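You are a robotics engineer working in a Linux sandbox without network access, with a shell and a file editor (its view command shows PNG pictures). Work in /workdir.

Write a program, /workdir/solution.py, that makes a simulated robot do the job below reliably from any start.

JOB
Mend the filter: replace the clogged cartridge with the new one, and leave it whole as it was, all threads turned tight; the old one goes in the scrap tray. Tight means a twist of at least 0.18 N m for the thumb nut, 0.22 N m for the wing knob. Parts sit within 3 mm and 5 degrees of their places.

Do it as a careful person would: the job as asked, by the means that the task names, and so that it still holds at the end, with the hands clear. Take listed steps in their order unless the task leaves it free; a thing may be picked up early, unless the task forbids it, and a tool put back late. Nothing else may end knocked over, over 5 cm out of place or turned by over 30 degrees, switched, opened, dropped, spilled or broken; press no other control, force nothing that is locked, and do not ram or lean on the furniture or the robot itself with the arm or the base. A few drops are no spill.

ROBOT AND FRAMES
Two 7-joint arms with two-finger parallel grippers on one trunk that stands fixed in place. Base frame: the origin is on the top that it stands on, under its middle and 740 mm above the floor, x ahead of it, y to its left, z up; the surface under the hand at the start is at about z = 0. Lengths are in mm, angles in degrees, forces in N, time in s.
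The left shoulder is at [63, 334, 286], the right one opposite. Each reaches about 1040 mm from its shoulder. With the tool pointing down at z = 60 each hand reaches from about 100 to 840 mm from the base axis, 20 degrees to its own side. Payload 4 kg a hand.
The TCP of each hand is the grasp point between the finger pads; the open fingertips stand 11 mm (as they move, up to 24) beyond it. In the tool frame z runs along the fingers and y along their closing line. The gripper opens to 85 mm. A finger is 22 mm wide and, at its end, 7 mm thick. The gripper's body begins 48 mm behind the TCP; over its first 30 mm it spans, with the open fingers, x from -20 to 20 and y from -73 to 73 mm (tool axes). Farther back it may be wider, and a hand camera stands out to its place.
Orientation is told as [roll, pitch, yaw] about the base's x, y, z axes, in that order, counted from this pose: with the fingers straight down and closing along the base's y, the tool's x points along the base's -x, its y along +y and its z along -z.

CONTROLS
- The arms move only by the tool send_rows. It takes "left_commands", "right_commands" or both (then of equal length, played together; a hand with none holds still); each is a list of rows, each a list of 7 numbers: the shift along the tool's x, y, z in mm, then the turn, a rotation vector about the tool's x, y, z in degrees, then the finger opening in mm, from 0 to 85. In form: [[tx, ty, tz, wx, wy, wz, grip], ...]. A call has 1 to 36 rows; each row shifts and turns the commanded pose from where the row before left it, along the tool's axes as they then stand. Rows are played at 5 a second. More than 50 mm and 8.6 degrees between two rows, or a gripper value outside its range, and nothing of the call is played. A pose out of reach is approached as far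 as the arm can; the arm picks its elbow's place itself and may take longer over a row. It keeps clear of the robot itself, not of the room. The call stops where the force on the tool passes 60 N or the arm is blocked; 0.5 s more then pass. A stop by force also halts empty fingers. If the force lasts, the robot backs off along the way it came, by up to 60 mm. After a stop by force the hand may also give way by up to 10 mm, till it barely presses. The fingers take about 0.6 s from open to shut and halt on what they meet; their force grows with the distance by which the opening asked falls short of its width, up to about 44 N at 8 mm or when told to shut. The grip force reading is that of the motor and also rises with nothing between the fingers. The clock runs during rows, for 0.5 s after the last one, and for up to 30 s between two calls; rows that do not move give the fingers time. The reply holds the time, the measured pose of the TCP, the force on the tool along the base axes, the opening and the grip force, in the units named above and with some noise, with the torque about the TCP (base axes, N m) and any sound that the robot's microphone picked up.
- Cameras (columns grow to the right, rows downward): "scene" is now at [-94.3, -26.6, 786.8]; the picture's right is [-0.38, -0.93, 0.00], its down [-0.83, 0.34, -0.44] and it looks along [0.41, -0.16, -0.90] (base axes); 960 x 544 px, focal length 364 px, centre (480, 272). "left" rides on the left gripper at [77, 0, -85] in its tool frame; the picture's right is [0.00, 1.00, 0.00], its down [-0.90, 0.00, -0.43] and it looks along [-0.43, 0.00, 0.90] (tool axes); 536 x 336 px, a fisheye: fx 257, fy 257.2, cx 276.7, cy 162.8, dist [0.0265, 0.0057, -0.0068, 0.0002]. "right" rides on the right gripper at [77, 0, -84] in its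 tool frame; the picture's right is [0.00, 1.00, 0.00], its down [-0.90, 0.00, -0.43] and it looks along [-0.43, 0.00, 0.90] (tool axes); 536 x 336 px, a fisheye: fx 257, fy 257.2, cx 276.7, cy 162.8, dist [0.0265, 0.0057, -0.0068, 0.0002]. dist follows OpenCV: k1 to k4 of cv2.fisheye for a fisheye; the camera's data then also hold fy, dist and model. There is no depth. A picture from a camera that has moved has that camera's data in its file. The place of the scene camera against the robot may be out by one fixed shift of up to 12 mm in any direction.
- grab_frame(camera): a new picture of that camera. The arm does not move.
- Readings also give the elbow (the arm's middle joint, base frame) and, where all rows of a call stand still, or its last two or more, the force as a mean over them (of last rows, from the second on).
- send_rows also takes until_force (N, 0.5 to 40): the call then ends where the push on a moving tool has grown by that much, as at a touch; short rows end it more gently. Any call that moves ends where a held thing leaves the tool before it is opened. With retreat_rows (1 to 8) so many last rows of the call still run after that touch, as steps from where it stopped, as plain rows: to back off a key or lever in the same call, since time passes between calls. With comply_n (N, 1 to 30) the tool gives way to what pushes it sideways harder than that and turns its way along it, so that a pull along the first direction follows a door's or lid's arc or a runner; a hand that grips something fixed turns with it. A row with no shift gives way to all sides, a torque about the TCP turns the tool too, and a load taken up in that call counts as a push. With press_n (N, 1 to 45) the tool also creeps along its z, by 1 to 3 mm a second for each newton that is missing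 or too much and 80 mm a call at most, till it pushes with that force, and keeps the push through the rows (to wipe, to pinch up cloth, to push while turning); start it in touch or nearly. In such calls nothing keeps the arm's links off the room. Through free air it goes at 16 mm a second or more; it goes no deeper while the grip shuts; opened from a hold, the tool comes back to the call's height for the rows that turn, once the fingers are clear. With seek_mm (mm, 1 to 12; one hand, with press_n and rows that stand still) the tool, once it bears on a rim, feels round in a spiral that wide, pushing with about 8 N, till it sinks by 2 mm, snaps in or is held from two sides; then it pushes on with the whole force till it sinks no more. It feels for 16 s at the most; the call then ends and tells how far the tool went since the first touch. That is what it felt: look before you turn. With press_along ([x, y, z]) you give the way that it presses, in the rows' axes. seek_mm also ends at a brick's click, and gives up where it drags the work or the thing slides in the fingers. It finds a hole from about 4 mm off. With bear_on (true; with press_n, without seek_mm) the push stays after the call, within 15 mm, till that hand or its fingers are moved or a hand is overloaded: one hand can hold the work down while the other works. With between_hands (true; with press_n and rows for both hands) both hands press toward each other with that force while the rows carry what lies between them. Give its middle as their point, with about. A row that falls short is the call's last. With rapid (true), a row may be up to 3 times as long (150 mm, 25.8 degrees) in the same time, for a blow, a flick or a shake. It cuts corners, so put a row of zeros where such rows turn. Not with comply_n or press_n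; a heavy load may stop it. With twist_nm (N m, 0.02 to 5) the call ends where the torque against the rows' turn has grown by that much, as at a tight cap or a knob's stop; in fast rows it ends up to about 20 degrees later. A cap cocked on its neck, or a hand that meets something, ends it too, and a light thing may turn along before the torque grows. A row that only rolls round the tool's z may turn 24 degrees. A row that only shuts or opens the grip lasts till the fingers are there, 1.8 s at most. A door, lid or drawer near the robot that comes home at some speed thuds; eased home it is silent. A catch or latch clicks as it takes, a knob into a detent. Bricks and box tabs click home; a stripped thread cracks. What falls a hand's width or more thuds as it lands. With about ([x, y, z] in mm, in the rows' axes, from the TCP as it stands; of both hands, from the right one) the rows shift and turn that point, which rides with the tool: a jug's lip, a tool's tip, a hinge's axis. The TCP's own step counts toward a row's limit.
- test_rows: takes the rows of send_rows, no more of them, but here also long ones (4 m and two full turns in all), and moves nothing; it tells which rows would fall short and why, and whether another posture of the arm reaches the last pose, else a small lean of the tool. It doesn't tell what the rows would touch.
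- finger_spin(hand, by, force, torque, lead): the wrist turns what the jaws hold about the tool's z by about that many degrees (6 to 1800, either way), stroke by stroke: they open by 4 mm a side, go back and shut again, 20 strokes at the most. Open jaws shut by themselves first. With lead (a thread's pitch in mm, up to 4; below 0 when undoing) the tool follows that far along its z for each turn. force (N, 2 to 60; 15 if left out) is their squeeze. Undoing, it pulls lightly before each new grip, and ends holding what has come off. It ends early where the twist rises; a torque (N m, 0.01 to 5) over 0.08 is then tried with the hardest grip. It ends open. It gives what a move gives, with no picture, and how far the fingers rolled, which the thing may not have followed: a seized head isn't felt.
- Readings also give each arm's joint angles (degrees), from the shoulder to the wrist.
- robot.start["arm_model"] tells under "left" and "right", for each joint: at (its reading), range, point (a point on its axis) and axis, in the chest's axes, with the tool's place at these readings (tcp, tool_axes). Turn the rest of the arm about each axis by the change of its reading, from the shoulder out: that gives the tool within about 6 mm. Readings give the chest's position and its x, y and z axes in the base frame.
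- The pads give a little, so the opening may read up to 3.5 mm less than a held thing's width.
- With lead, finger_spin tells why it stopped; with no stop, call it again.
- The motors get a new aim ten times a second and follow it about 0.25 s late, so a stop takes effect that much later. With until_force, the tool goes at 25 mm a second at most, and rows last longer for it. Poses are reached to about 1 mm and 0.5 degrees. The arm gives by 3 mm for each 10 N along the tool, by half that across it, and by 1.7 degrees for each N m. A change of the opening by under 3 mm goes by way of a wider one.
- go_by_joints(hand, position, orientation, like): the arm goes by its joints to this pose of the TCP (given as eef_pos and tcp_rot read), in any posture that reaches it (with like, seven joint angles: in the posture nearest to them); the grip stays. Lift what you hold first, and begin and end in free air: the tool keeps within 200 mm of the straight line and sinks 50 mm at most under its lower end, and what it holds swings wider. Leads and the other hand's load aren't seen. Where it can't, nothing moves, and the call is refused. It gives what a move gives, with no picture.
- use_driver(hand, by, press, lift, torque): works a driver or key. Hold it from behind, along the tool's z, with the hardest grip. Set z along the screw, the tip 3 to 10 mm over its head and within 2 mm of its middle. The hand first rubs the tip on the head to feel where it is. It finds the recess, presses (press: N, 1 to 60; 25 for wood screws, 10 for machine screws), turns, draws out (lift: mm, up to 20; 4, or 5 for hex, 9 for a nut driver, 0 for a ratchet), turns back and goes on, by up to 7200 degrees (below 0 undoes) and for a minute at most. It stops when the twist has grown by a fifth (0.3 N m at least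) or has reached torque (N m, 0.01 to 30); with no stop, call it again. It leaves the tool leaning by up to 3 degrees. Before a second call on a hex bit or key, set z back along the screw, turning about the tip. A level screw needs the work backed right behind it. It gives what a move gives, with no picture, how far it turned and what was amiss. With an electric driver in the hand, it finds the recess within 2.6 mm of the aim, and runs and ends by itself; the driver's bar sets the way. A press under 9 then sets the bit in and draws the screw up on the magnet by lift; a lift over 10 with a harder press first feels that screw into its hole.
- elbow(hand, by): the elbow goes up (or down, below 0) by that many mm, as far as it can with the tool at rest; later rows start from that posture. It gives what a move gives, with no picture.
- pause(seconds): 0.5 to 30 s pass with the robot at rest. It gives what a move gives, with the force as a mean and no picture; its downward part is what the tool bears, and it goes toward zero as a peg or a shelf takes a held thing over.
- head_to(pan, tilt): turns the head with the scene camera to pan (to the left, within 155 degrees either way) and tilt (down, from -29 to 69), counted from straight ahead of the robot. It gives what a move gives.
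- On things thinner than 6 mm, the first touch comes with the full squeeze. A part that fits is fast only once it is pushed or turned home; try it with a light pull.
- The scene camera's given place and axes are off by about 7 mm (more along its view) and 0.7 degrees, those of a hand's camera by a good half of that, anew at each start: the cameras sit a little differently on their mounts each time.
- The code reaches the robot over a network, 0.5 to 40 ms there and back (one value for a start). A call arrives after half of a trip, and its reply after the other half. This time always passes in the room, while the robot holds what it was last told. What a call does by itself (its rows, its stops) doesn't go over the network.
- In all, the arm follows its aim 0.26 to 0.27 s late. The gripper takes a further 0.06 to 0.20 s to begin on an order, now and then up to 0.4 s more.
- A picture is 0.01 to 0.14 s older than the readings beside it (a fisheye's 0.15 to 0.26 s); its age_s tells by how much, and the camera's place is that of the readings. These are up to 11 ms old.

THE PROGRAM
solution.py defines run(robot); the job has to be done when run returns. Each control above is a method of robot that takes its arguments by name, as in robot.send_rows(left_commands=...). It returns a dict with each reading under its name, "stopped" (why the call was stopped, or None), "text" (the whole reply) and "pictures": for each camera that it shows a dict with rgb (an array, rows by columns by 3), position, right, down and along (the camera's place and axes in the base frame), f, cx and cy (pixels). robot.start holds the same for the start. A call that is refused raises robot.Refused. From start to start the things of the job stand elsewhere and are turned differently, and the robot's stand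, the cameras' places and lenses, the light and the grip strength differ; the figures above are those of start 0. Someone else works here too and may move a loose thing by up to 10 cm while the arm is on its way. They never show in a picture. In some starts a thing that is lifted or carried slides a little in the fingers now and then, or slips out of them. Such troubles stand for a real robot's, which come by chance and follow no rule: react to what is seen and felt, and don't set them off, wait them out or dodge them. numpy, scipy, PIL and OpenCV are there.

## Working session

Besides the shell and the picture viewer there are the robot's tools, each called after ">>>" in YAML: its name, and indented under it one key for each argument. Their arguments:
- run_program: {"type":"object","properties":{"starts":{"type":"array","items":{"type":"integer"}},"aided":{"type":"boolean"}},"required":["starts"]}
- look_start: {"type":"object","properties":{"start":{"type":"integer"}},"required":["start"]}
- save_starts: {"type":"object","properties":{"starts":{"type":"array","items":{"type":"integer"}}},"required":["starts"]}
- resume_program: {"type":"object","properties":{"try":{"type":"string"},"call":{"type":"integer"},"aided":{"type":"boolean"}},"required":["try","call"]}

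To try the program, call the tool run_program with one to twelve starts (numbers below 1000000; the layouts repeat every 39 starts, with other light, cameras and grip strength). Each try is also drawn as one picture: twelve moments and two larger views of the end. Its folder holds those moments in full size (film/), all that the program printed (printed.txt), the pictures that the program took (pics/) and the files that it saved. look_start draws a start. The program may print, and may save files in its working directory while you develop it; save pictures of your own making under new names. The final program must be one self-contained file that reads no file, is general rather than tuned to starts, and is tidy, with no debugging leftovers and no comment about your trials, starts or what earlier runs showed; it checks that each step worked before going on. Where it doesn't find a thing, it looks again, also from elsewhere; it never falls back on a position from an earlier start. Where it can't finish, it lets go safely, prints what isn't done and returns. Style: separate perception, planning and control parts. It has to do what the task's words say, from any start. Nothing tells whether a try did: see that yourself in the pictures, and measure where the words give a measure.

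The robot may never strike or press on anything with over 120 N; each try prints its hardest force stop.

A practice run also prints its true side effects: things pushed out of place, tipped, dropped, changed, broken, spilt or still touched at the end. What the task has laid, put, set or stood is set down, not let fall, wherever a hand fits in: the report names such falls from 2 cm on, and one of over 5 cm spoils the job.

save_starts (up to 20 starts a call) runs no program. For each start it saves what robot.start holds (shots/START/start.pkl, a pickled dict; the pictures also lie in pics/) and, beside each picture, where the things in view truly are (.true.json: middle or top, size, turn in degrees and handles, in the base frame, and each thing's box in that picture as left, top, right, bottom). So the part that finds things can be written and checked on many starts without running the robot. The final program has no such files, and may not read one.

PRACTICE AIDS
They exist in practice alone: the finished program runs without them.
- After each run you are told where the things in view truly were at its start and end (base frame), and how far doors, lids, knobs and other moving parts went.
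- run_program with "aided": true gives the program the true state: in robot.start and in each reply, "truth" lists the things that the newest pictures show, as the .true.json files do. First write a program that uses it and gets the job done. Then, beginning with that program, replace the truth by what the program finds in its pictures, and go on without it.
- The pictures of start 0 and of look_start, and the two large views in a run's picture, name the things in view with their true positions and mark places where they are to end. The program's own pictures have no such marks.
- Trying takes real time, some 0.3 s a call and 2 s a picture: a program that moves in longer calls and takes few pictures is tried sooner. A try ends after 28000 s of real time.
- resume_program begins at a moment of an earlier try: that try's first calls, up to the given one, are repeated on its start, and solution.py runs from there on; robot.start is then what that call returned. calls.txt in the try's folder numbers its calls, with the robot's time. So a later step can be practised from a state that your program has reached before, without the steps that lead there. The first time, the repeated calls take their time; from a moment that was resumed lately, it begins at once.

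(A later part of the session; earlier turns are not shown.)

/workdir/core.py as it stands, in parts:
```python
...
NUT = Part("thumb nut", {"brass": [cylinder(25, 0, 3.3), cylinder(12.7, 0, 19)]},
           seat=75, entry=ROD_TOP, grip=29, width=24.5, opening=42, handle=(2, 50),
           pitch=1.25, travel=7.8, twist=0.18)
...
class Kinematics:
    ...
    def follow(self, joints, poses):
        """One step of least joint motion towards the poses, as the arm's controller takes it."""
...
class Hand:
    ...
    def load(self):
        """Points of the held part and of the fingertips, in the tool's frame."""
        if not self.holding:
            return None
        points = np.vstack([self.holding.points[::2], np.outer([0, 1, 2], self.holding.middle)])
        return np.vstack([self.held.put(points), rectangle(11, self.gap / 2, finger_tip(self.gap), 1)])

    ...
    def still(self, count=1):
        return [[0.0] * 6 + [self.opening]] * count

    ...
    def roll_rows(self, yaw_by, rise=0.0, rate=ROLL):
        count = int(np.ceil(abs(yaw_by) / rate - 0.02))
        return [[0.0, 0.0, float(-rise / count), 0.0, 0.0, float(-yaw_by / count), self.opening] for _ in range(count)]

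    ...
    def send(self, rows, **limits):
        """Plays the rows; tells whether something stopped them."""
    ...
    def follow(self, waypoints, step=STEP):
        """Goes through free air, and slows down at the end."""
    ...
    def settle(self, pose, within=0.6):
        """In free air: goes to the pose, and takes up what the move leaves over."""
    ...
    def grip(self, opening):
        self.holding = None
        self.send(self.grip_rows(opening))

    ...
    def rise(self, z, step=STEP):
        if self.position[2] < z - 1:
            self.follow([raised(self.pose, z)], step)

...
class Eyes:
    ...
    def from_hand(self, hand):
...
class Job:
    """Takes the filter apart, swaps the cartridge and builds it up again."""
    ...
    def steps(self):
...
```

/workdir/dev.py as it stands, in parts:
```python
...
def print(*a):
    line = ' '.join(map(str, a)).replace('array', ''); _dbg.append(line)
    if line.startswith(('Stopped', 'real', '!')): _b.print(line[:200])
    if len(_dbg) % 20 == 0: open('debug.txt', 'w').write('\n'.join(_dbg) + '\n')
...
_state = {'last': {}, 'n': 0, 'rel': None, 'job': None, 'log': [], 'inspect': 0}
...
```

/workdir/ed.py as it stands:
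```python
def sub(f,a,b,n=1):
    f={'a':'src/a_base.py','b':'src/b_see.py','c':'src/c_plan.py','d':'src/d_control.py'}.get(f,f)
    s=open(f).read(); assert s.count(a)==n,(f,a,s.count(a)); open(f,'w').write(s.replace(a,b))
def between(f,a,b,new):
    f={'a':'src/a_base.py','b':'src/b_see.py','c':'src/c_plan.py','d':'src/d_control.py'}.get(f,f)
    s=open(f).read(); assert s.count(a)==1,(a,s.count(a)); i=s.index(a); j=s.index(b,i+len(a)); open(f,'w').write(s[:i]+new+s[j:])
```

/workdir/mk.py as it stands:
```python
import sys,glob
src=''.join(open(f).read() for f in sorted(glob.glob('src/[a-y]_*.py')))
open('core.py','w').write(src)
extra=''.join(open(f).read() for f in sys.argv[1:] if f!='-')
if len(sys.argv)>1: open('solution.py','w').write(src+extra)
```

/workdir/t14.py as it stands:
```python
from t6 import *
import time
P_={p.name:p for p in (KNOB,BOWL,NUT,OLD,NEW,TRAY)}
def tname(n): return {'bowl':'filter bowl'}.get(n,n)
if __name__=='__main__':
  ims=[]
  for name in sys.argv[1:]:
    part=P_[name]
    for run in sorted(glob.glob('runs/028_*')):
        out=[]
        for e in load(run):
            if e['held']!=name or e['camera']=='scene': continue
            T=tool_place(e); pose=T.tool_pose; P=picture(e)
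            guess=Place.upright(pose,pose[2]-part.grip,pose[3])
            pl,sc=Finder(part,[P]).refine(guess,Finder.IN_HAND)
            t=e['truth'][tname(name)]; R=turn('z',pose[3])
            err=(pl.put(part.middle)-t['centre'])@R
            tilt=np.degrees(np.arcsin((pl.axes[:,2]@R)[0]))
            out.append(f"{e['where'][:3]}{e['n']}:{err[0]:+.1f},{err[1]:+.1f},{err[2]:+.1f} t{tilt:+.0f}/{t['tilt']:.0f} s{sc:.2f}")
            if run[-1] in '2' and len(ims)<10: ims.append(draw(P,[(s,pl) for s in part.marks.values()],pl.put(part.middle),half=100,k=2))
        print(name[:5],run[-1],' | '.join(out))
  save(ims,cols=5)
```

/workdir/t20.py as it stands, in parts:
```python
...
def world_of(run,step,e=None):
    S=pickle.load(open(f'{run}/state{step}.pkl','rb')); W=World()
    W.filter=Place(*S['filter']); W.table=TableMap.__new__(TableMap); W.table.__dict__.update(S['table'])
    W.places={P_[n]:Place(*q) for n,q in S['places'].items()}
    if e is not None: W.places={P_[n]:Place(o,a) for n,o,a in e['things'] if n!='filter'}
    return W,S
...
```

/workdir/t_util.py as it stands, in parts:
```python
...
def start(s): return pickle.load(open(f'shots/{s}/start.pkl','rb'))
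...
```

```bash
cd /workdir; cat runs/032_start26/printed.txt | head -40; tail -5 runs/032_start26/calls.txt; grep -n "twist" runs/032_start26/calls.txt | head -30
```

```text
real time 1049 calls 293 clock 762.9 slips 0 seeks 0
289 753.1 s send_rows
290 754.2 s send_rows
291 755.6 s send_rows
292 757.7 s send_rows
293 762.9 s go_by_joints
```

```bash
cd /workdir; cat brk.py; grep -n "state" runs/032_start26/debug.txt; sed -n 1,5p runs/032_start26/calls.txt; grep -h "tight" runs/02[5-9]*/debug.txt runs/03*/debug.txt | grep -v "turn the" | cut -c1-100 | sort | uniq | head -80
```

```text
# breakaway torque, as found and as left
def _breakaway(self, part, label):
    hand = self.hand; out = []
    for _ in range(14):
        hand.send(hand.roll_rows(2, 0, 2) + hand.still(2)); out.append(round(float(hand.torque[2]), 2))
    t = _state['last'].get(part.name, {})
    print(f'! {label} {part.name}', out, t.get('yaw'))
_unscrew = Job.unscrew
def _dev_unscrew(self, part, risen):
    if risen < 0.1: _breakaway(self, part, 'found')
    _unscrew(self, part, risen)
Job.unscrew = _dev_unscrew
_tighten = Job.tighten; _tested = set()
def _dev_tighten(self, part, end):
    done = _tighten(self, part, end)
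    if done and part not in _tested:
        _tested.add(part)
        self.hand.send(self.regrip(part, 0.0, end, -1)[0]); _breakaway(self, part, 'left')
        return False
    return done
Job.tighten = _dev_tighten
10:    [state1 saved after call 22]
28:    [state2 saved after call 62]
33:    [state3 saved after call 76]
51:    [state4 saved after call 117]
60:    [state5 saved after call 140]
68:    [state6 saved after call 167]
93:    [state7 saved after call 224]
101:    [state8 saved after call 241]
123:    [state9 saved after call 291]
1 8.4 s go_by_joints
2 9.1 s send_rows
3 16.6 s go_by_joints
4 17.7 s head_to
5 17.7 s grab_frame
  tight False 0.35 after 66 gap 25.5 [-0.1  0.1  0.1]
  tight False 0.35 after 66 gap 25.6 [0.1 0.1 0.1]
  tight False 0.39 after 66 gap 26.1 [-0.   0.1  0.1]
  tight False 0.47 after 66 gap 25.6 [-0.  -0.   0.1]
  tight True 0.22 after -0 gap 23.6 [-0.1 -0.2  0.1]
  tight True 0.34 after 43 gap 18.4 [ 0.  -0.1 -0.1]
  tight True 0.34 after 49 gap 18.8 [-0.1 -0.1 -0.1]
  tight True 0.35 after 0 gap 23.8 [ 0.1 -0.1  0. ]
  tight True 0.43 after 4 gap 23.5 [ 0.1  0.1 -0.1]
  tight True 0.43 after 45 gap 18.7 [ 0.1 -0.  -0.1]
  tight True 0.45 after 46 gap 18.6 [ 0.1 -0.  -0. ]
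  tight True 0.46 after 5 gap 23.3 [-0.1 -0.  -0.2]
  tight True 0.47 after 2 gap 23.7 [ 0.  -0.1 -0.1]
  tight True 0.47 after 3 gap 23.8 [-0.1 -0.2  0.2]
  tight True 0.47 after 4 gap 23.5 [-0.1 -0.  -0.1]
  tight True 0.47 after 4 gap 23.6 [ 0.2  0.1 -0.1]
  tight True 0.48 after 21 gap 18.8 [ 0. -0.  0.]
  tight True 0.54 after 54 gap 18.8 [-0.3 -0.2  0.1]
  tight True after 1 gap 23.6 [-0.  -0.  -0.2]
  tight True after 1 gap 23.7 [ 0.   -0.09 -0.37]
  tight True after 1 gap 23.7 [ 0.1  0.1 -0.1]
  tight True after 1 gap 23.8 [ 0.1 -0.1 -0.2]
  tight True after 18 gap 18.9 [-0.  -0.2 -0. ]
  tight True after 2 gap 23.6 [ 0.1  0.  -0.1]
  tight True after 2 gap 23.7 [ 0.  -0.1 -0.3]
  tight True after 2 gap 23.8 [0.2 0.1 0.1]
  tight True after 20 gap 18.9 [-0.1  0.  -0. ]
  tight True after 24 gap 18.7 [0.1 0.  0. ]
  tight True after 27 gap 18.7 [ 0.3  0.1 -0.1]
  tight True after 3 gap 18.8 [ 0.  -0.  -0.1]
  tight True after 30 gap 18.6 [-0.05 -0.04  0.03]
  tight True after 4 gap 18.7 [ 0.1 -0.   0. ]
  tight True after 4 gap 23.8 [-0.2 -0.  -0.1]
  tight True after 4 gap 24.0 [ 0.02 -0.01  0.08]
  tight True after 50 gap 19.0 [ 0.1 -0.1 -0. ]
  tight True after 54 gap 18.8 [-0.1 -0.  -0.1]
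  tight True after 7 gap 23.6 [-0.1  0.  -0.2]
```

```bash
cd /workdir; cat > brk2.py <<'E'
RESUME = ('032_start26', 7, 7)
def run(robot):
    job = Job(robot); job.steps(); hand, world = job.hand, job.world; part = NUT
    hand.opening = part.opening
    pose = np.r_[world.filter.xy, part.seat + part.grip, hand.pose[3], 0]
    hand.follow([pose], 15); hand.settle(pose); hand.grip(0); hand.send(hand.still(3))
    out = []
    _b.print('t0', hand.torque, hand.gap, _state['last'].get(part.name, {}).get('yaw'))
    for _ in range(16):
        hand.send(hand.roll_rows(1.0, 0, 1.0) + hand.still(3)); out.append(round(float(hand.torque[2]), 2))
    _b.print(out)
    hand.grip(part.opening); hand.rise(180); job.eyes.from_hand(hand)
    _b.print('t1', _state['last'].get(part.name, {}).get('yaw'))
E
python3 mk.py dev.py brk2.py
```

```text
(no output)
```

>>> resume_program:
  try: "032_start26"
  call: 224
  aided: true

```text
start 26: the program crashed; ended at 582 s after 0 calls; force stops 0; side effects: none; picture: runs/033_start26/film.png
truly, at the start (base frame, mm): new cartridge middle [259.0, 99.0, 20.0], turned -23.0 degrees; filter bowl middle [115.0, 150.0, 72.0], turned -90.0 degrees; thumb nut middle [115.0, 150.0, 84.0], turned -90.0 degrees; wing knob middle [115.0, 150.0, 128.0], turned -90.0 degrees; clogged cartridge middle [115.0, 150.0, 55.0], turned -90.0 degrees; scrap tray top [170.0, -170.0, 4.0], turned -90.0 degrees; leaflet middle [470.0, 168.0, 133.0], turned -80.0 degrees; scrap tray middle [170.0, -170.0, 20.0], turned -90.0 degrees
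truly, at the end (base frame, mm): new cartridge middle [114.0, 150.0, 55.0], turned -83.0 degrees; filter bowl middle [404.0, -194.0, 44.0], turned -59.0 degrees; thumb nut middle [115.0, 150.0, 84.0], turned 87.0 degrees; wing knob middle [210.0, -14.0, 12.0], turned -126.0 degrees; clogged cartridge middle [169.0, -168.0, 24.0], turned -61.0 degrees; scrap tray top [170.0, -170.0, 4.0], turned -90.0 degrees; leaflet middle [470.0, 168.0, 133.0], turned -80.0 degrees; scrap tray middle [170.0, -170.0, 20.0], turned -90.0 degrees
Traceback (most recent call last):
  File "solution.py", line 1710, in run
    job = Job(robot); job.steps(); hand, world = job.hand, job.world; part = NUT
  File "solution.py", line 1672, in _dev_init
    _state['rng'] = np.random.default_rng(int(abs(robot.start['pictures']['scene']['position'][0]) * 1000 + abs(robot.start['left_eef_pos'][0]) * 10))
                                                  ~~~~~~~~~~~~~~~~~~~~~~~^^^^^^^^^
KeyError: 'scene'
```

```bash
cd /workdir; python3 - <<'E'
from ed import *
sub('dev.py',"int(abs(robot.start['pictures']['scene']['position'][0]) * 1000 + abs(robot.start['left_eef_pos'][0]) * 10)","int(abs(robot.start['pictures'].get('scene', {'position': [0]})['position'][0]) * 1000 + abs(robot.start['left_eef_pos'][0]) * 10)")
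E
python3 mk.py dev.py brk2.py
```

```text
(no output)
```

>>> resume_program:
  try: "032_start26"
  call: 224
  aided: true

```text
start 26: the program ran to its end; ended at 613 s after 26 calls; force stops 0; side effects: none; picture: runs/034_start26/film.png
truly, at the start (base frame, mm): new cartridge middle [259.0, 99.0, 20.0], turned -23.0 degrees; filter bowl middle [115.0, 150.0, 72.0], turned -90.0 degrees; thumb nut middle [115.0, 150.0, 84.0], turned -90.0 degrees; wing knob middle [115.0, 150.0, 128.0], turned -90.0 degrees; clogged cartridge middle [115.0, 150.0, 55.0], turned -90.0 degrees; scrap tray top [170.0, -170.0, 4.0], turned -90.0 degrees; leaflet middle [470.0, 168.0, 133.0], turned -80.0 degrees; scrap tray middle [170.0, -170.0, 20.0], turned -90.0 degrees
truly, at the end (base frame, mm): new cartridge middle [114.0, 150.0, 55.0], turned -83.0 degrees; filter bowl middle [404.0, -194.0, 44.0], turned -59.0 degrees; thumb nut middle [115.0, 150.0, 85.0], turned 101.0 degrees; wing knob middle [210.0, -14.0, 12.0], turned -126.0 degrees; clogged cartridge middle [169.0, -168.0, 24.0], turned -61.0 degrees; scrap tray top [170.0, -170.0, 4.0], turned -90.0 degrees; leaflet middle [470.0, 168.0, 133.0], turned -80.0 degrees; scrap tray middle [170.0, -170.0, 20.0], turned -90.0 degrees
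t0 [-0.  -0.2  0.1] 23.8 87.0
[-0.07, -0.23, -0.35, -0.37, -0.3, -0.22, -0.17, -0.15, -0.2, -0.02, -0.12, -0.02, -0.16, -0.05, -0.1, -0.08]
t1 101.0
```

```bash
cd /workdir; sed -i 's/^SAB_PARTS = .*/SAB_PARTS = (NEW, NUT, KNOB); SAB_MODES = ["topple", "topple", "near", "rod"]/' sab.py; python3 mk.py dev.py sab.py
```

```text
(no output)
```

>>> run_program:
  starts: [40,41,42,43,44,45]
  aided: true

```text
start 40: the program ran to its end; ended at 879 s after 365 calls; force stops 0; side effects: none; picture: runs/035_start40/film.png
truly, at the start (base frame, mm): new cartridge middle [139.0, -63.0, 20.0], turned -36.0 degrees; filter bowl middle [215.0, 100.0, 72.0], turned -90.0 degrees; thumb nut middle [215.0, 100.0, 84.0], turned -90.0 degrees; wing knob middle [215.0, 100.0, 128.0], turned -90.0 degrees; clogged cartridge middle [215.0, 100.0, 55.0], turned -90.0 degrees; scrap tray top [270.0, -220.0, 4.0], turned -90.0 degrees; leaflet middle [528.0, 110.0, 133.0], turned -92.0 degrees; scrap tray middle [270.0, -220.0, 20.0], turned -90.0 degrees
truly, at the end (base frame, mm): new cartridge middle [216.0, 100.0, 55.0], turned -75.0 degrees; filter bowl middle [214.0, 100.0, 72.0], turned -45.0 degrees; thumb nut middle [215.0, 100.0, 84.0], turned -92.0 degrees; wing knob middle [485.0, 332.0, 11.0], turned -175.0 degrees; clogged cartridge middle [268.0, -219.0, 24.0], turned -150.0 degrees; scrap tray top [270.0, -220.0, 4.0], turned -90.0 degrees
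! test drop new cartridge topple from [186. -67.  60.  90. -35.]
! test drop thumb nut topple from [325. 231. 150. -91. 100.]
! test drop wing knob topple from [ 421.  456.  150. -251.  100.]
Stopped: the wing knob is nowhere in sight. Not done: turn the wing knob tight; draw back.
real time 1454 calls 365 clock 878.6 slips 0 seeks 1

start 41: the program ran to its end; ended at 1187 s after 491 calls; force stops 0; side effects: none; picture: runs/035_start41/film.png
truly, at the start (base frame, mm): new cartridge middle [299.0, -164.0, 20.0], turned -22.0 degrees; filter bowl middle [215.0, 0.0, 72.0], turned -90.0 degrees; thumb nut middle [215.0, 0.0, 84.0], turned -90.0 degrees; wing knob middle [215.0, 0.0, 128.0], turned -90.0 degrees; clogged cartridge middle [215.0, 0.0, 55.0], turned -90.0 degrees; scrap tray top [270.0, -320.0, 4.0], turned -90.0 degrees; leaflet middle [631.0, 102.0, 133.0], turned -99.0 degrees; scrap tray middle [270.0, -320.0, 20.0], turned -90.0 degrees
truly, at the end (base frame, mm): new cartridge middle [215.0, 0.0, 55.0], turned 30.0 degrees; filter bowl middle [305.0, 33.0, 44.0], turned 31.0 degrees; thumb nut middle [215.0, 0.0, 84.0], turned -106.0 degrees; wing knob middle [390.0, 21.0, 12.0], turned -100.0 degrees; clogged cartridge middle [272.0, -320.0, 24.0], turned -30.0 degrees; scrap tray top [270.0, -320.0, 4.0], turned -90.0 degrees
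! test drop new cartridge topple from [363. -85.  66.  75. -45.]
! test drop thumb nut near from [ 209.  -83.  179. -255.   -0.]
Stopped: the bowl could not be brought to its place. Not done: fit the bowl; turn the wing knob tight; draw back.
real time 1976 calls 491 clock 1186.7 slips 2 seeks 0

start 42: the program ran to its end; ended at 618 s after 258 calls; force stops 0; side effects: none; picture: runs/035_start42/film.png
truly, at the start (base frame, mm): new cartridge middle [114.0, -84.0, 20.0], turned 131.0 degrees; filter bowl middle [165.0, 50.0, 72.0], turned -90.0 degrees; thumb nut middle [165.0, 50.0, 84.0], turned -90.0 degrees; wing knob middle [165.0, 50.0, 128.0], turned -90.0 degrees; clogged cartridge middle [165.0, 50.0, 55.0], turned -90.0 degrees; scrap tray top [220.0, -270.0, 4.0], turned -90.0 degrees; leaflet middle [517.0, -70.0, 133.0], turned -99.0 degrees; scrap tray middle [220.0, -270.0, 20.0], turned -90.0 degrees
truly, at the end (base frame, mm): new cartridge middle [166.0, 50.0, 55.0], turned -78.0 degrees; filter bowl middle [288.0, -97.0, 44.0], turned -90.0 degrees; thumb nut middle [380.0, 368.0, 15.0], turned -136.0 degrees; wing knob middle [307.0, 100.0, 12.0], turned -28.0 degrees; clogged cartridge middle [220.0, -270.0, 24.0], turned 45.0 degrees; scrap tray top [220.0, -270.0, 4.0], turned -90.0 degrees
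! test drop new cartridge near from [156.  97. 177.  15.  35.]
! test drop thumb nut topple from [381. 422.  60. -90.  85.]
Stopped: the thumb nut is nowhere in sight. Not done: turn the thumb nut tight; fit the bowl; turn the wing knob tight; draw back.
real time 1108 calls 258 clock 617.8 slips 0 seeks 0

start 43: the program ran to its end; ended at 881 s after 385 calls; force stops 0; side effects: none; picture: runs/035_start43/film.png
truly, at the start (base frame, mm): new cartridge middle [162.0, -46.0, 20.0], turned -128.0 degrees; filter bowl middle [165.0, 100.0, 72.0], turned -90.0 degrees; thumb nut middle [165.0, 100.0, 84.0], turned -90.0 degrees; wing knob middle [165.0, 100.0, 128.0], turned -90.0 degrees; clogged cartridge middle [165.0, 100.0, 55.0], turned -90.0 degrees; scrap tray top [220.0, -220.0, 4.0], turned -90.0 degrees; leaflet middle [586.0, 111.0, 133.0], turned -89.0 degrees; scrap tray middle [220.0, -220.0, 20.0], turned -90.0 degrees
truly, at the end (base frame, mm): new cartridge middle [166.0, 100.0, 55.0], turned -79.0 degrees; filter bowl middle [166.0, 99.0, 72.0], turned -90.0 degrees; thumb nut middle [165.0, 100.0, 84.0], turned -70.0 degrees; wing knob middle [165.0, 100.0, 128.0], turned -118.0 degrees; clogged cartridge middle [220.0, -219.0, 24.0], turned -90.0 degrees; scrap tray top [220.0, -220.0, 4.0], turned -90.0 degrees
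! test drop new cartridge rod from [168. 102. 177.  -0.  35.]
! test drop thumb nut near from [ 263.  137.  179. -225.    0.]
! test drop wing knob topple from [344. 165. 150.  74. 100.]
real time 1481 calls 385 clock 881.5 slips 0 seeks 0

start 44: the program ran to its end; ended at 999 s after 433 calls; force stops 0; side effects: none; picture: runs/035_start44/film.png
truly, at the start (base frame, mm): new cartridge middle [137.0, -60.0, 20.0], turned -26.0 degrees; filter bowl middle [215.0, 100.0, 72.0], turned -90.0 degrees; thumb nut middle [215.0, 100.0, 84.0], turned -90.0 degrees; wing knob middle [215.0, 100.0, 128.0], turned -90.0 degrees; clogged cartridge middle [215.0, 100.0, 55.0], turned -90.0 degrees; scrap tray top [270.0, -220.0, 4.0], turned -90.0 degrees; leaflet middle [554.0, 130.0, 133.0], turned -103.0 degrees; scrap tray middle [270.0, -220.0, 20.0], turned -90.0 degrees
truly, at the end (base frame, mm): new cartridge middle [215.0, 99.0, 55.0], turned -21.0 degrees; filter bowl middle [215.0, 101.0, 72.0], turned -135.0 degrees; thumb nut middle [215.0, 100.0, 84.0], turned 62.0 degrees; wing knob middle [215.0, 100.0, 128.0], turned 103.0 degrees; clogged cartridge middle [270.0, -219.0, 24.0], turned -149.0 degrees; scrap tray top [270.0, -220.0, 4.0], turned -90.0 degrees
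! test drop new cartridge rod from [209. 106. 178.  30.  35.]
! test drop thumb nut rod from [ 224.  101.  178. -255.    0.]
! test drop wing knob near from [ 195.   17.  177. -236.   -0.]
real time 1657 calls 433 clock 999.1 slips 0 seeks 0

start 45: the program ran to its end; ended at 1466 s after 594 calls; force stops 0; side effects: none; picture: runs/035_start45/film.png
truly, at the start (base frame, mm): new cartridge middle [659.0, 60.0, 20.0], turned -165.0 degrees; filter bowl middle [600.0, -85.0, 72.0], turned 0.0 degrees; thumb nut middle [600.0, -85.0, 84.0], turned 0.0 degrees; wing knob middle [600.0, -85.0, 128.0], turned 0.0 degrees; clogged cartridge middle [600.0, -85.0, 55.0], turned 0.0 degrees; scrap tray top [920.0, -30.0, 4.0], turned 0.0 degrees; leaflet middle [544.0, 310.0, 133.0], turned -16.0 degrees
truly, at the end (base frame, mm): new cartridge middle [600.0, -85.0, 55.0], turned 84.0 degrees; filter bowl middle [600.0, -86.0, 72.0], turned 0.0 degrees; thumb nut middle [600.0, -85.0, 84.0], turned 67.0 degrees; wing knob middle [600.0, -85.0, 128.0], turned -167.0 degrees; clogged cartridge middle [922.0, -30.0, 24.0], turned 29.0 degrees; scrap tray top [920.0, -30.0, 4.0], turned 0.0 degrees
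! test drop new cartridge topple from [516.  62.  60. -30. -45.]
! test drop thumb nut topple from [ 366.    0.   60. -240.   85.]
! test drop wing knob topple from [ 549.   56.   60. -204.   85.]
real time 2290 calls 594 clock 1465.7 slips 0 seeks 0
```

```bash
cd /workdir; sed -n '/fit the bowl/,$p' runs/035_start41/debug.txt | cut -c1-210 | head -90
```

```text
fit the bowl (746 s)
    [state7 saved after call 327]
  route to [ 351.  161.   99. -190.    0.] cost 13 
  hand: bowl [(([348.7, 161. ]), 0.83), (([348.7, 161. ]), 0.83)]
  hand: bowl [(([348.6, 160.9]), 0.81), (([348.6, 160.9]), 0.81)]
  route to [ 216.   -1.  126. -235.    0.] cost 9 [ 99. 144. 144. 144. 153. 213. 249. 249. 249. 249. 126.]
    [call 341 t=767.0] in hand filter bowl: off [-1.1  0.3  0.6] tilt 0 tcp z 142.8 gap 31.5
    [call 342 send_rows] stopped=stopped in row 8 (left hand): the held thing left the tool; the commanded pose is now the measured one heard=None []
    [call 342 t=768.9] in hand filter bowl: off [ 45.9  14.6 130.3] tilt 180 tcp z 228.0 gap 0.2
    [call 342 t=768.9] MOVED wing knob: [364.0, 25.0, 12.0] -> [390.0, 21.0, 12.0] tilt 0 yaw -100.0 [274.8  72.2 228. ]
  the bowl slipped from the fingers
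  route to [ 314.   45.  206. -215.    0.] cost 3 
  route to [ 259.   27.  206. -290.    0.] cost 17 
  route to [311. 103. 206. 220.   0.] cost 37 
  inspect: bowl [(([306.,  32.,  45.]), 179, 0.74), (([306.,  32.,  45.]), 179, 0.74), (([306.,  32.,  45.]), 179, 0.73), (([289.,  30.,  52.]), 122, 0.31), (([296.,  36.,  61.]), 68, 0.2), (([299.,  30.,  55.]
  route to [ 311.   26.   26. -230.  -40.] cost 10504 
  there is no safe way for the arm
  route to [ 307.   33.  188. -225.    0.] cost 11 
  hand: bowl [(([306.2,  42.9]), 0.24), (([306.2,  42.9]), 0.23)]
  route to [ 341.   -1.  206. -225.    0.] cost 3 
  route to [ 283.   -9.  206. -300.    0.] cost 18 
  route to [348.  57. 206. 210.   0.] cost 33 
  inspect: bowl [(([306.,  32.,  45.]), 179, 0.68), (([306.,  32.,  45.]), 179, 0.68), (([306.,  33.,  45.]), 179, 0.68), (([306.,  32.,  45.]), 179, 0.68), (([306.,  32.,  45.]), 179, 0.68), (([306.,  33.,  45
  route to [ 311.   25.   26. -225.  -40.] cost 10314 
  there is no safe way for the arm
  route to [ 306.   33.  188. -225.    0.] cost 11 
  hand: bowl [(([305.8,  43.2]), 0.24), (([305.7,  43.3]), 0.24)]
  route to [ 340.   -1.  206. -225.    0.] cost 3 
  route to [ 283.   -8.  206. -300.    0.] cost 18 
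  route to [348.  57. 206. 210.   0.] cost 33 
  inspect: bowl [(([306.,  32.,  45.]), 179, 0.68), (([306.,  32.,  45.]), 179, 0.68), (([306.,  32.,  45.]), 179, 0.68), (([306.,  32.,  45.]), 179, 0.68), (([306.,  32.,  45.]), 179, 0.67), (([306.,  32.,  45
  route to [ 309.   24.   26. -240.  -40.] cost 10690 
  there is no safe way for the arm
  route to [ 306.   33.  188. -225.    0.] cost 11 
  hand: bowl [(([305.8,  43.6]), 0.25), (([305.8,  43.5]), 0.24)]
  route to [ 340.   -1.  206. -225.    0.] cost 3 
  route to [ 282.   -9.  206. -300.    0.] cost 18 
  route to [348.  57. 206. 210.   0.] cost 33 
  inspect: bowl [(([306.,  32.,  45.]), 179, 0.66), (([306.,  32.,  45.]), 179, 0.66), (([306.,  32.,  45.]), 179, 0.66), (([306.,  32.,  45.]), 179, 0.66), (([306.,  32.,  45.]), 179, 0.65), (([306.,  32.,  45
  route to [ 311.   25.   26. -225.  -40.] cost 10329 
  there is no safe way for the arm
  route to [ 306.   33.  188. -225.    0.] cost 11 
  hand: bowl [(([306.1,  42.9]), 0.26), (([306.1,  43. ]), 0.24)]
  route to [ 340.   -1.  206. -225.    0.] cost 3 
  route to [ 282.   -9.  206. -300.    0.] cost 18 
  route to [348.  57. 206. 210.   0.] cost 33 
  inspect: bowl [(([306.,  32.,  45.]), 179, 0.67), (([306.,  32.,  45.]), 179, 0.67), (([306.,  32.,  45.]), 179, 0.66), (([306.,  32.,  45.]), 179, 0.66), (([306.,  32.,  45.]), 179, 0.66), (([306.,  32.,  45
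  route to [ 312.   25.   26. -225.  -40.] cost 10249 
  there is no safe way for the arm
  route to [ 306.   33.  188. -225.    0.] cost 11 
  hand: bowl [(([305.7,  43.3]), 0.25), (([305.7,  43.4]), 0.25)]
  route to [ 340.   -1.  206. -225.    0.] cost 3 
  route to [ 282.   -9.  206. -300.    0.] cost 18 
  route to [348.  57. 206. 210.   0.] cost 33 
  inspect: bowl [(([306.,  33.,  45.]), 179, 0.66), (([306.,  33.,  45.]), 179, 0.66), (([306.,  32.,  45.]), 179, 0.66), (([306.,  33.,  45.]), 179, 0.66), (([306.,  33.,  45.]), 179, 0.66), (([306.,  32.,  45
  route to [ 311.   26.   26. -225.  -40.] cost 10335 
  there is no safe way for the arm
  route to [ 306.   33.  188. -225.    0.] cost 11 
  hand: bowl [(([306.3,  42.9]), 0.24), (([306.2,  43.1]), 0.24)]
  route to [ 340.   -1.  206. -225.    0.] cost 3 
  route to [ 282.   -9.  206. -300.    0.] cost 18 
  route to [348.  57. 206. 210.   0.] cost 33 
  inspect: bowl [(([306.,  32.,  45.]), 179, 0.67), (([306.,  32.,  45.]), 179, 0.67), (([306.,  32.,  45.]), 179, 0.66), (([306.,  32.,  45.]), 179, 0.66), (([306.,  32.,  45.]), 179, 0.66), (([306.,  32.,  45
  route to [ 311.   26.   26. -225.  -40.] cost 10346 
  there is no safe way for the arm
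  route to [ 307.   33.  188. -225.    0.] cost 11 
  hand: bowl [(([305.6,  43.5]), 0.25), (([305.6,  43.5]), 0.24)]
  route to [ 341.   -1.  206. -225.    0.] cost 3 
  route to [ 283.   -9.  206. -300.    0.] cost 18 
  route to [348.  57. 206. 210.   0.] cost 33 
  inspect: bowl [(([306.,  32.,  45.]), 179, 0.68), (([306.,  32.,  45.]), 179, 0.67), (([306.,  32.,  45.]), 179, 0.67), (([306.,  32.,  45.]), 179, 0.67), (([306.,  32.,  45.]), 179, 0.66), (([306.,  32.,  45
  route to [ 310.   24.   26. -240.  -40.] cost 10671 
  there is no safe way for the arm
  route to [ 306.   33.  188. -225.    0.] cost 11 
  hand: bowl [(([305.9,  43.3]), 0.25), (([305.8,  43.4]), 0.24)]
  route to [ 340.   -1.  206. -225.    0.] cost 3 
  route to [ 282.   -9.  206. -300.    0.] cost 18 
  route to [348.  57. 206. 210.   0.] cost 33 
  inspect: bowl [(([306.,  32.,  45.]), 179, 0.68), (([306.,  32.,  45.]), 179, 0.68), (([306.,  32.,  45.]), 179, 0.67), (([306.,  32.,  45.]), 179, 0.67), (([306.,  32.,  45.]), 179, 0.66), (([306.,  32.,  45
  route to [ 310.   24.   26. -240.  -40.] cost 10683 
  there is no safe way for the arm
  route to [ 306.   33.  188. -225.    0.] cost 11 
  hand: bowl [(([305.6,  43.5]), 0.24), (([305.6,  43.6]), 0.24)]
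Stopped: the bowl could not be brought to its place. Not done: fit the bowl; turn the wing knob tight; draw back.
real time 1976 calls 491 clock 1186.7 slips 2 seeks 0
```

```bash
cd /workdir; sed -n '/test drop wing knob/,$p' runs/035_start40/debug.txt | cut -c1-210 | head -60; echo; sed -n '/test drop thumb nut/,$p' runs/035_start42/debug.txt | cut -c1-210 | head -50
```

```text
! test drop wing knob topple from [ 421.  456.  150. -251.  100.]
    [call 311 send_rows] stopped=None heard=thud []
    [call 311 t=752.2] MOVED wing knob: [425.0, 442.0, 154.0] -> [485.0, 332.0, 11.0] tilt 82 yaw -175.0 [420.5 455.8 150.2]
  test drop
  route to [ 430.  503.  206. -101.    0.] cost 58 
  route to [ 469.  459.  206. -176.    0.] cost 9 
  route to [378. 477. 206. -26.   0.] cost 56 
  inspect: wing knob []
  route to [ 294.  310.  251. -131.   35.] cost 69 
  glance: wing knob [(([476., 334.]), 0.55), (([476., 334.]), 0.52), (([477., 334.]), 0.47), (([486., 336.]), 0.41)]
  route to [ 324.  226.  251. -146.   35.] cost 455 
  route to [ 470.  526.  251. -266.   35.] cost 498 
  route to [ 507.  342.  320. -341.    0.] cost 3021 
  inspect: wing knob [(([485., 335.,  15.]), 25, 0.41), (([483., 335.,  17.]), 45, 0.37), (([484., 336.,  17.]), 43, 0.35), (([486., 340.,  24.]), 133, 0.3)]
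  route to [ 608.  638.  251. -251.   35.] cost 326 
  glance: wing knob [(([485., 349.]), 0.71), (([485., 349.]), 0.7), (([487., 350.]), 0.7), (([488., 350.]), 0.68)]
  route to [ 386.  565.  251. -146.   35.] cost 51 
  glance: wing knob []
  route to [358. 490. 251. -71.  35.] cost 118 
  glance: wing knob []
  route to [360. 419. 251. -11.  35.] cost 71 
  glance: wing knob []
  route to [ 211.   66.  251. -116.   35.] cost 84 
  glance: wing knob []
  route to [ 259.   80.  206. -206.    0.] cost 17 
  route to [ 206.   53.  206. -281.    0.] cost 13 
  route to [247. 137. 206. 229.   0.] cost 44 
  inspect: wing knob [(([216., 101., 136.]), 0, 0.0), (([216., 101., 142.]), 0, 0.0), (([216., 101., 128.]), 0, 0.0)]
Stopped: the wing knob is nowhere in sight. Not done: turn the wing knob tight; draw back.
real time 1454 calls 365 clock 878.6 slips 0 seeks 1

! test drop thumb nut topple from [381. 422.  60. -90.  85.]
    [call 249 t=580.8] MOVED thumb nut: [381.0, 441.0, 58.0] -> [380.0, 368.0, 15.0] tilt 125 yaw -136.0 [380.7 422.2  59.9]
  test drop
  route to [ 354.  406.  210. -150.   25.] cost 3622 
  route to [ 214.  517.  251. -210.   35.] cost 3267 
  route to [ 445.  371.  251. -165.   35.] cost 3250 
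  route to [ 370.  501.  251. -135.   35.] cost 2525 
  route to [ 130.  638.  293. -180.   20.] cost 2846 
  route to [149. 404. 320. -45.   0.] cost 3753 
  route to [ 256.  331.  293. -270.   20.] cost 4191 
  route to [ 339.  301.  251. -210.   35.] cost 4062 
  route to [ 228.  159.  293. -300.   20.] cost 5293 
Stopped: the thumb nut is nowhere in sight. Not done: turn the thumb nut tight; fit the bowl; turn the wing knob tight; draw back.
real time 1108 calls 258 clock 617.8 slips 0 seeks 0
```

```bash
cd /workdir; cat lg.py t20.py t22.py; python3 - <<'E'
import pickle
for r in ('035_start40','035_start41'):
    L=pickle.load(open(f'runs/{r}/log.pkl','rb'))
    print(r,[(i,e['n'],e['where'],e['part']) for i,e in enumerate(L)][-16:] if r.endswith('40') else [(i,e['n'],e['where'],e['part']) for i,e in enumerate(L) if 335<e['n']<365])
E
```

```text
# montage of logged pictures: lg.py cols run:first:last[:where] ...
from t6 import *
def annotate(im,text):
    im=np.ascontiguousarray(im); cv2.putText(im,text,(4,14),0,.5,(255,0,0),1); return im
if __name__=='__main__':
    ims=[]
    for a in sys.argv[2:]:
        r,a,b,*w=a.split(':'); L=load('runs/'+r)
        ims+=[annotate(cv2.resize((255*(np.asarray(e['pic']['rgb'])/255)**.75).astype(np.uint8),(536,336)),f"{r} {e['n']} {e['where']} {e['part']}") for e in L if int(a)<=e['n']<=int(b) and (not w or w[0] in e['where'])]
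    save(ims,cols=int(sys.argv[1]))
from t14 import *
def world_of(run,step,e=None):
    S=pickle.load(open(f'{run}/state{step}.pkl','rb')); W=World()
    W.filter=Place(*S['filter']); W.table=TableMap.__new__(TableMap); W.table.__dict__.update(S['table'])
    W.places={P_[n]:Place(*q) for n,q in S['places'].items()}
    if e is not None: W.places={P_[n]:Place(o,a) for n,o,a in e['things'] if n!='filter'}
    return W,S
def planner_of(s,side,W,e):
    d=start(s%39); K={h:Kinematics(d,h) for h in ('left','right')}; o='left' if side=='right' else 'right'
    return Planner(K[side],W,np.vstack([stand_balls(),K[o].balls(np.array([e['reading'][o+'_joint angles']]))[1][0],K[o].base_balls()]))
if __name__=='__main__':
    np.set_printoptions(precision=1,suppress=True,linewidth=200)
    run='runs/029_start1'; L=load(run)
    for e in L:
        if e['camera']!='scene': print(e['n'],e['where'],np.array(e['reading'][e['side']+'_joint angles']),tool_place(e).tool_pose)
    e=[e for e in L if 'inspect' in e['where']][-1]; W,S=world_of(run,6,e)
    pl=planner_of(1,e['side'],W,e); q=np.array(e['reading'][e['side']+'_joint angles']); here=tool_place(e).tool_pose
    print(pl.kinematics.limits)
    place=Place.upright([340,145]); W.places[NUT]=place
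    ends,pen,_=recovering_grasps(here,NUT,place)
    for lean in (0,15):
        m=ends[:,4]==lean
        r,c=pl.route(q,here,ends[m],190,(NUT,),pen[m]); print(lean,r,c,pl.joints_after(q,r))
    m=ends[:,4]==0
    for end,p in list(zip(ends[m],pen[m]))[20:42:2]:
        r,c=pl.route(q,here,end[None],190,(NUT,),np.array([p])); qa=pl.joints_after(q,r)
        print(end,p,round(c),qa,pl.kinematics.elbow_swing(np.array([q,qa])),pl._clearance(pl.kinematics.balls(qa[None])[1],(NUT,)))
    print(pen[ends[:,4]==15][:3])
# offline: locate on logged inspect groups, glances, looks
from t20 import *
np.set_printoptions(precision=0,suppress=True,linewidth=200,legacy='1.25')
def W_of(run,e):
    return world_of(run,1,e)[0]
def groups(run):
    G=[]
    for e in load(run):
        if e['where'].startswith('inspect'):
            if G and np.allclose(G[-1][-1]['spot'],e['spot']) and e['n']-G[-1][-1]['n']<8: G[-1].append(e)
            else: G.append([e])
    return G
if __name__=='__main__':
  names=sys.argv[1].split(',')
  for run in sum((sorted(glob.glob('runs/'+a+'*')) for a in sys.argv[2:]),[]):
    for g in groups(run):
        e=g[-1]
        if names!=['all'] and not any(n in e['part'] for n in names): continue
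        part=P_[e['part']]; W=W_of(run,e); t=e['truth'].get(tname(part.name)); t0=time.time()
        if not t: continue
        fits=locate(part,[picture(x) for x in g],e['spot'],W.things(),W.may_rest_at)
        near=np.linalg.norm(np.array(t['centre'][:2])-e['spot'])
        out=[f"{np.linalg.norm(p.put(part.middle)-t['centre']):.0f}mm t{p.tilt:.0f} s{s:.2f}" for p,s in fits]
        print(run[5:],e['n'],part.name[:5],len(g),f"true {t['centre']} t{t['tilt']:.0f} off {near:.0f} |",' ; '.join(list(dict.fromkeys(out))[:3]),f'{time.time()-t0:.1f}s')
035_start40 [(22, 297, 'look/pick_up', 'wing knob'), (23, 301, 'look/pick_up', 'wing knob'), (24, 318, 'inspect/search', 'wing knob'), (25, 322, 'inspect/search', 'wing knob'), (26, 325, 'inspect/search', 'wing knob'), (27, 328, 'sightings/search', 'wing knob'), (28, 331, 'inspect/search', 'wing knob'), (29, 334, 'inspect/search', 'wing knob'), (30, 339, 'sightings/search', 'wing knob'), (31, 342, 'sightings/search', 'wing knob'), (32, 345, 'sightings/search', 'wing knob'), (33, 350, 'sightings/search', 'wing knob'), (34, 353, 'sightings/search', 'wing knob'), (35, 356, 'inspect/search', 'wing knob'), (36, 359, 'inspect/search', 'wing knob'), (37, 362, 'inspect/search', 'wing knob')]
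035_start41 [(29, 346, 'inspect/search', 'bowl'), (30, 350, 'inspect/search', 'bowl'), (31, 353, 'inspect/search', 'bowl'), (32, 359, 'look/pick_up', 'bowl'), (33, 362, 'inspect/search', 'bowl')]
```

```bash
cd /workdir; sed -n '/test drop thumb nut/,/left 6/p;/test drop wing knob/,/left 5/p' runs/035_start45/debug.txt | cut -c1-190 | head -100
```

```text
! test drop thumb nut topple from [ 366.    0.   60. -240.   85.]
    [call 231 t=553.3] MOVED thumb nut: [375.0, -16.0, 58.0] -> [366.0, 39.0, 10.0] tilt 180 yaw 76.0 [365.7   1.1  60.1]
  test drop
  route to [ 407.   25.  206. -150.    0.] cost 24 
  route to [353.  47. 206. -75.   0.] cost 20 
  route to [ 400.  -33.  206. -225.    0.] cost 37 
  inspect: thumb nut [(([367.,  38.,  10.]), 179, 0.74), (([367.,  38.,  10.]), 179, 0.74), (([369.,  39.,  20.]), 28, 0.58), (([369.,  41.,  20.]), 29, 0.55), (([369.,  41.,  20.]), 29, 0.5
  route to [ 374.   35.   27. -210.  -40.] cost 566 
  route to [ 549.   56.   30. -210.   65.] cost 279 [57. 76. 79. 79. 79. 80. 80. 80. 78. 30.]
    [call 259 t=618.6] in hand thumb nut: off [ 1.6 -0.2 -1. ] tilt 75 tcp z 28.8 gap 44.9
    [call 260 t=619.6] MOVED thumb nut: [565.0, 46.0, 27.0] -> [598.0, 27.0, 10.0] tilt 180 yaw 82.0 [548.6  56.2  28.8]
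  route to [ 566.   46.   29. -120.    0.] cost 22 
  hand: thumb nut [(([598.6,  20.2]), 0.48), (([598.8,  20.1]), 0.31)]
  route to [ 612.   59.  206. -165.    0.] cost 7 
  route to [ 590.    5.  206. -240.    0.] cost 33 
  route to [531.  80. 206. -45.   0.] cost 45 
  inspect: thumb nut [(([599.,  27.,  10.]), 177, 0.94), (([601.,  28.,  20.]), 29, 0.64), (([602.,  27.,  20.]), 27, 0.58), (([599.,  24.,  20.]), 27, 0.57)]
  route to [594.  31.  28. -45. -30.] cost 761 
  route to [ 366.    0.   30. -240.   65.] cost 149 [58. 77. 78. 78. 78. 78. 78. 78. 78. 78. 78. 30.]
    [call 289 t=692.9] MOVED thumb nut: [375.0, -17.0, 25.0] -> [389.0, -54.0, 10.0] tilt 180 yaw -133.0 [365.6  -0.1  28.9]
  route to [ 375.  -16.   29. -135.    0.] cost 26 
  hand: thumb nut [(([386.7, -60.9]), 0.34), (([374.7, -15.9]), 0.0)]
  route to [ 409.   18.  206. -135.    0.] cost 3 
  route to [351.  26. 206. -60.   0.] cost 21 
  route to [ 416.  -40.  206. -210.    0.] cost 30 
  inspect: thumb nut [(([389., -53.,  10.]), 177, 0.93), (([393., -52.,  21.]), 32, 0.58), (([393., -53.,  21.]), 31, 0.57), (([393., -51.,  21.]), 32, 0.56)]
  route to [387. -46.  27. -75. -40.] cost 550 
  route to [ 549.   56.   30. -210.   65.] cost 300 [57. 77. 79. 79. 79. 79. 80. 80. 80. 80. 30.]
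    [call 312 t=758.4] in hand thumb nut: off [ 0.  -0.7  1. ] tilt 75 tcp z 79.5 gap 47.7
    [call 314 t=763.1] MOVED thumb nut: [565.0, 48.0, 25.0] -> [596.0, 24.0, 10.0] tilt 180 yaw 80.0 [549.   57.   29.2]
  route to [ 565.   46.   29. -120.    0.] cost 25 
  hand: thumb nut [(([596.3,  17. ]), 0.31), (([565. ,  46.5]), 0.0)]
  route to [ 611.   59.  206. -165.    0.] cost 7 
  route to [ 589.    5.  206. -240.    0.] cost 32 
  route to [531.  80. 206. -45.   0.] cost 44 
  inspect: thumb nut [(([596.,  25.,  10.]), 176, 0.94), (([598.,  27.,  21.]), 30, 0.61), (([596.,  22.,  20.]), 27, 0.6), (([599.,  24.,  20.]), 28, 0.54)]
  route to [595.  27.  30. -75. -15.] cost 777 
  route to [ 549.   56.   30. -210.   65.] cost 337 [60. 78. 78. 78. 78. 30.]
    [call 342 t=834.9] MOVED thumb nut: [566.0, 46.0, 21.0] -> [587.0, 33.0, 10.0] tilt 180 yaw -53.0 [549.1  55.7  27.4]
  route to [ 565.   46.   29. -120.    0.] cost 23 
  hand: thumb nut [(([586.9,  26.5]), 0.3), (([587.1,  26.5]), 0.29)]
  route to [ 612.   59.  206. -165.    0.] cost 7 
  route to [ 589.    5.  206. -240.    0.] cost 33 
  route to [531.  80. 206. -45.   0.] cost 45 
  inspect: thumb nut [(([588.,  33.,  10.]), 177, 0.94), (([590.,  35.,  21.]), 31, 0.6), (([588.,  30.,  20.]), 28, 0.59), (([591.,  33.,  20.]), 29, 0.57)]
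  route to [581.  37.  27. -30. -40.] cost 730 
  route to [ 366.    0.   30. -240.   65.] cost 253 [57. 77. 79. 79. 79. 79. 79. 80. 80. 80. 80. 30.]
    [call 370 t=911.2] MOVED thumb nut: [375.0, -15.0, 24.0] -> [393.0, -47.0, 10.0] tilt 179 yaw 97.0 [365.3   1.2  27.2]
  route to [ 375.  -16.   29. -135.    0.] cost 22 
  hand: thumb nut [(([392.2, -55.6]), 0.59), (([390.7, -53.7]), 0.29)]
  route to [392. -56.  29. -90.   0.] cost 30 
  hand: thumb nut [(([393.7, -51.6]), 0.32), (([393.6, -51.6]), 0.32)]
  route to [ 416.  -14.  206. -120.    0.] cost 6 
  route to [ 439.  -68.  206. -195.    0.] cost 15 
  route to [358. -22. 206. -45.   0.] cost 36 
  inspect: thumb nut [(([393., -47.,  10.]), 176, 0.94), (([393., -44.,  21.]), 30, 0.59), (([394., -43.,  21.]), 31, 0.58), (([396., -43.,  22.]), 33, 0.46)]
  route to [391. -39.  27. -75. -40.] cost 534 
  route to [ 549.   56.   29. -210.   65.] cost 472 [57. 78. 79. 79. 79. 79. 79. 79. 79. 79. 29.]
    [call 405 t=992.9] MOVED thumb nut: [566.0, 47.0, 26.0] -> [594.0, 11.0, 15.0] tilt 125 yaw -38.0 [549.1  56.3  28.3]
  route to [ 566.   46.   29. -120.    0.] cost 22 
  hand: thumb nut [(([598.1,  -7.8]), 0.29), (([565.6,  46.4]), 0.0)]
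  route to [ 612.   59.  206. -165.    0.] cost 8 
  route to [ 590.    5.  206. -240.    0.] cost 34 
  route to [532.  80. 206. -45.   0.] cost 45 
  inspect: thumb nut [(([595.,  11.,  17.]), 125, 0.75), (([595.,  11.,  17.]), 125, 0.74), (([595.,  11.,  17.]), 124, 0.72), (([598.,  15.,  26.]), 86, 0.34)]
  route to [596.   8.  33. -73. -15.] cost 406 
  route to [409.  76.  24. -58.  65.] cost 140 [63. 81. 82. 82. 82. 82. 82. 80. 78. 74. 24.]
    [call 432 t=1060.7] MOVED thumb nut: [399.0, 92.0, 23.0] -> [402.0, 89.0, 10.0] tilt 0 yaw 99.0 [409.1  76.1  22.5]
  route to [ 400.   90.   29. -118.    0.] cost 23 
  hand: thumb nut [(([401.7,  88.7]), 0.95), (([401.7,  88.7]), 0.94)]
  hand: thumb nut [(([402.1,  88.5]), 0.92), (([402.1,  88.5]), 0.92)]
  route to [ 600.  -85.  112. -133.    0.] cost 12 [ 29.  74.  74.  74.  74.  74. 101. 156. 156. 179. 179. 179. 112.]
  thumb nut stops -0.5 over its place
  left 6.97 z 111.8 F [-5.5 -2.4  2.7] T [-0.   0.1  0. ] gap 25.5 False
! test drop wing knob topple from [ 549.   56.   60. -204.   85.]
    [call 513 t=1252.0] MOVED wing knob: [564.0, 50.0, 58.0] -> [564.0, 50.0, 23.0] tilt 90 yaw -24.0 [550.   55.6  60.3]
  test drop
  route to [ 598.   49.  206. -189.    0.] cost 45 
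  route to [ 556.    8.  206. -264.    0.] cost 48 
  route to [513.  86. 206. -39.   0.] cost 50 
  inspect: wing knob [(([565.,  50.,  23.]), 88, 0.69), (([565.,  50.,  23.]), 88, 0.69), (([565.,  50.,  23.]), 88, 0.69), (([565.,  50.,  23.]), 88, 0.69), (([565.,  50.,  23.]), 87, 0.69)
  route to [552.  55.  33. -22. -40.] cost 63 
  route to [441. -27.  26. -67.  48.] cost 168 [63. 80. 80. 80. 80. 78. 77. 75. 26.]
  route to [437. -18.  27. -67.   0.] cost 27 
  hand: wing knob [(([436.6, -19. ]), 0.75), (([436.6, -19. ]), 0.75)]
  hand: wing knob [(([436.5, -19. ]), 0.88), (([436.5, -19. ]), 0.87)]
  route to [ 601.  -85.  149. -142.    0.] cost 14 [ 27.  71. 118. 142. 163. 163. 176. 176. 176. 149.]
  wing knob stops -0.2 over its place
  left 5.99 z 149.1 F [-1.5 -0.4  2.9] T [ 0.2 -0.  -0. ] gap 19.9 False
```

```bash
cd /workdir; python3 lg.py 3 035_start40:328:339 035_start41:346:350; python3 - <<'E'
from t20 import *
np.set_printoptions(precision=1,suppress=True,linewidth=200)
ims=[]
for r in ('035_start40','035_start42'):
    W,S=world_of('runs/'+r,6)
    o=W.table.open; b=W.table.bare
    im=np.stack([np.clip(o+128,0,255),np.clip(b*2,0,255),(o<0)*200],-1).astype(np.uint8)
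    ims.append(cv2.resize(im[::-1,::-1],(640,580),interpolation=cv2.INTER_NEAREST))
cv2.imwrite('pics/tm.png',np.hstack(ims)[...,::-1])
E
```

```text
(no output)
```

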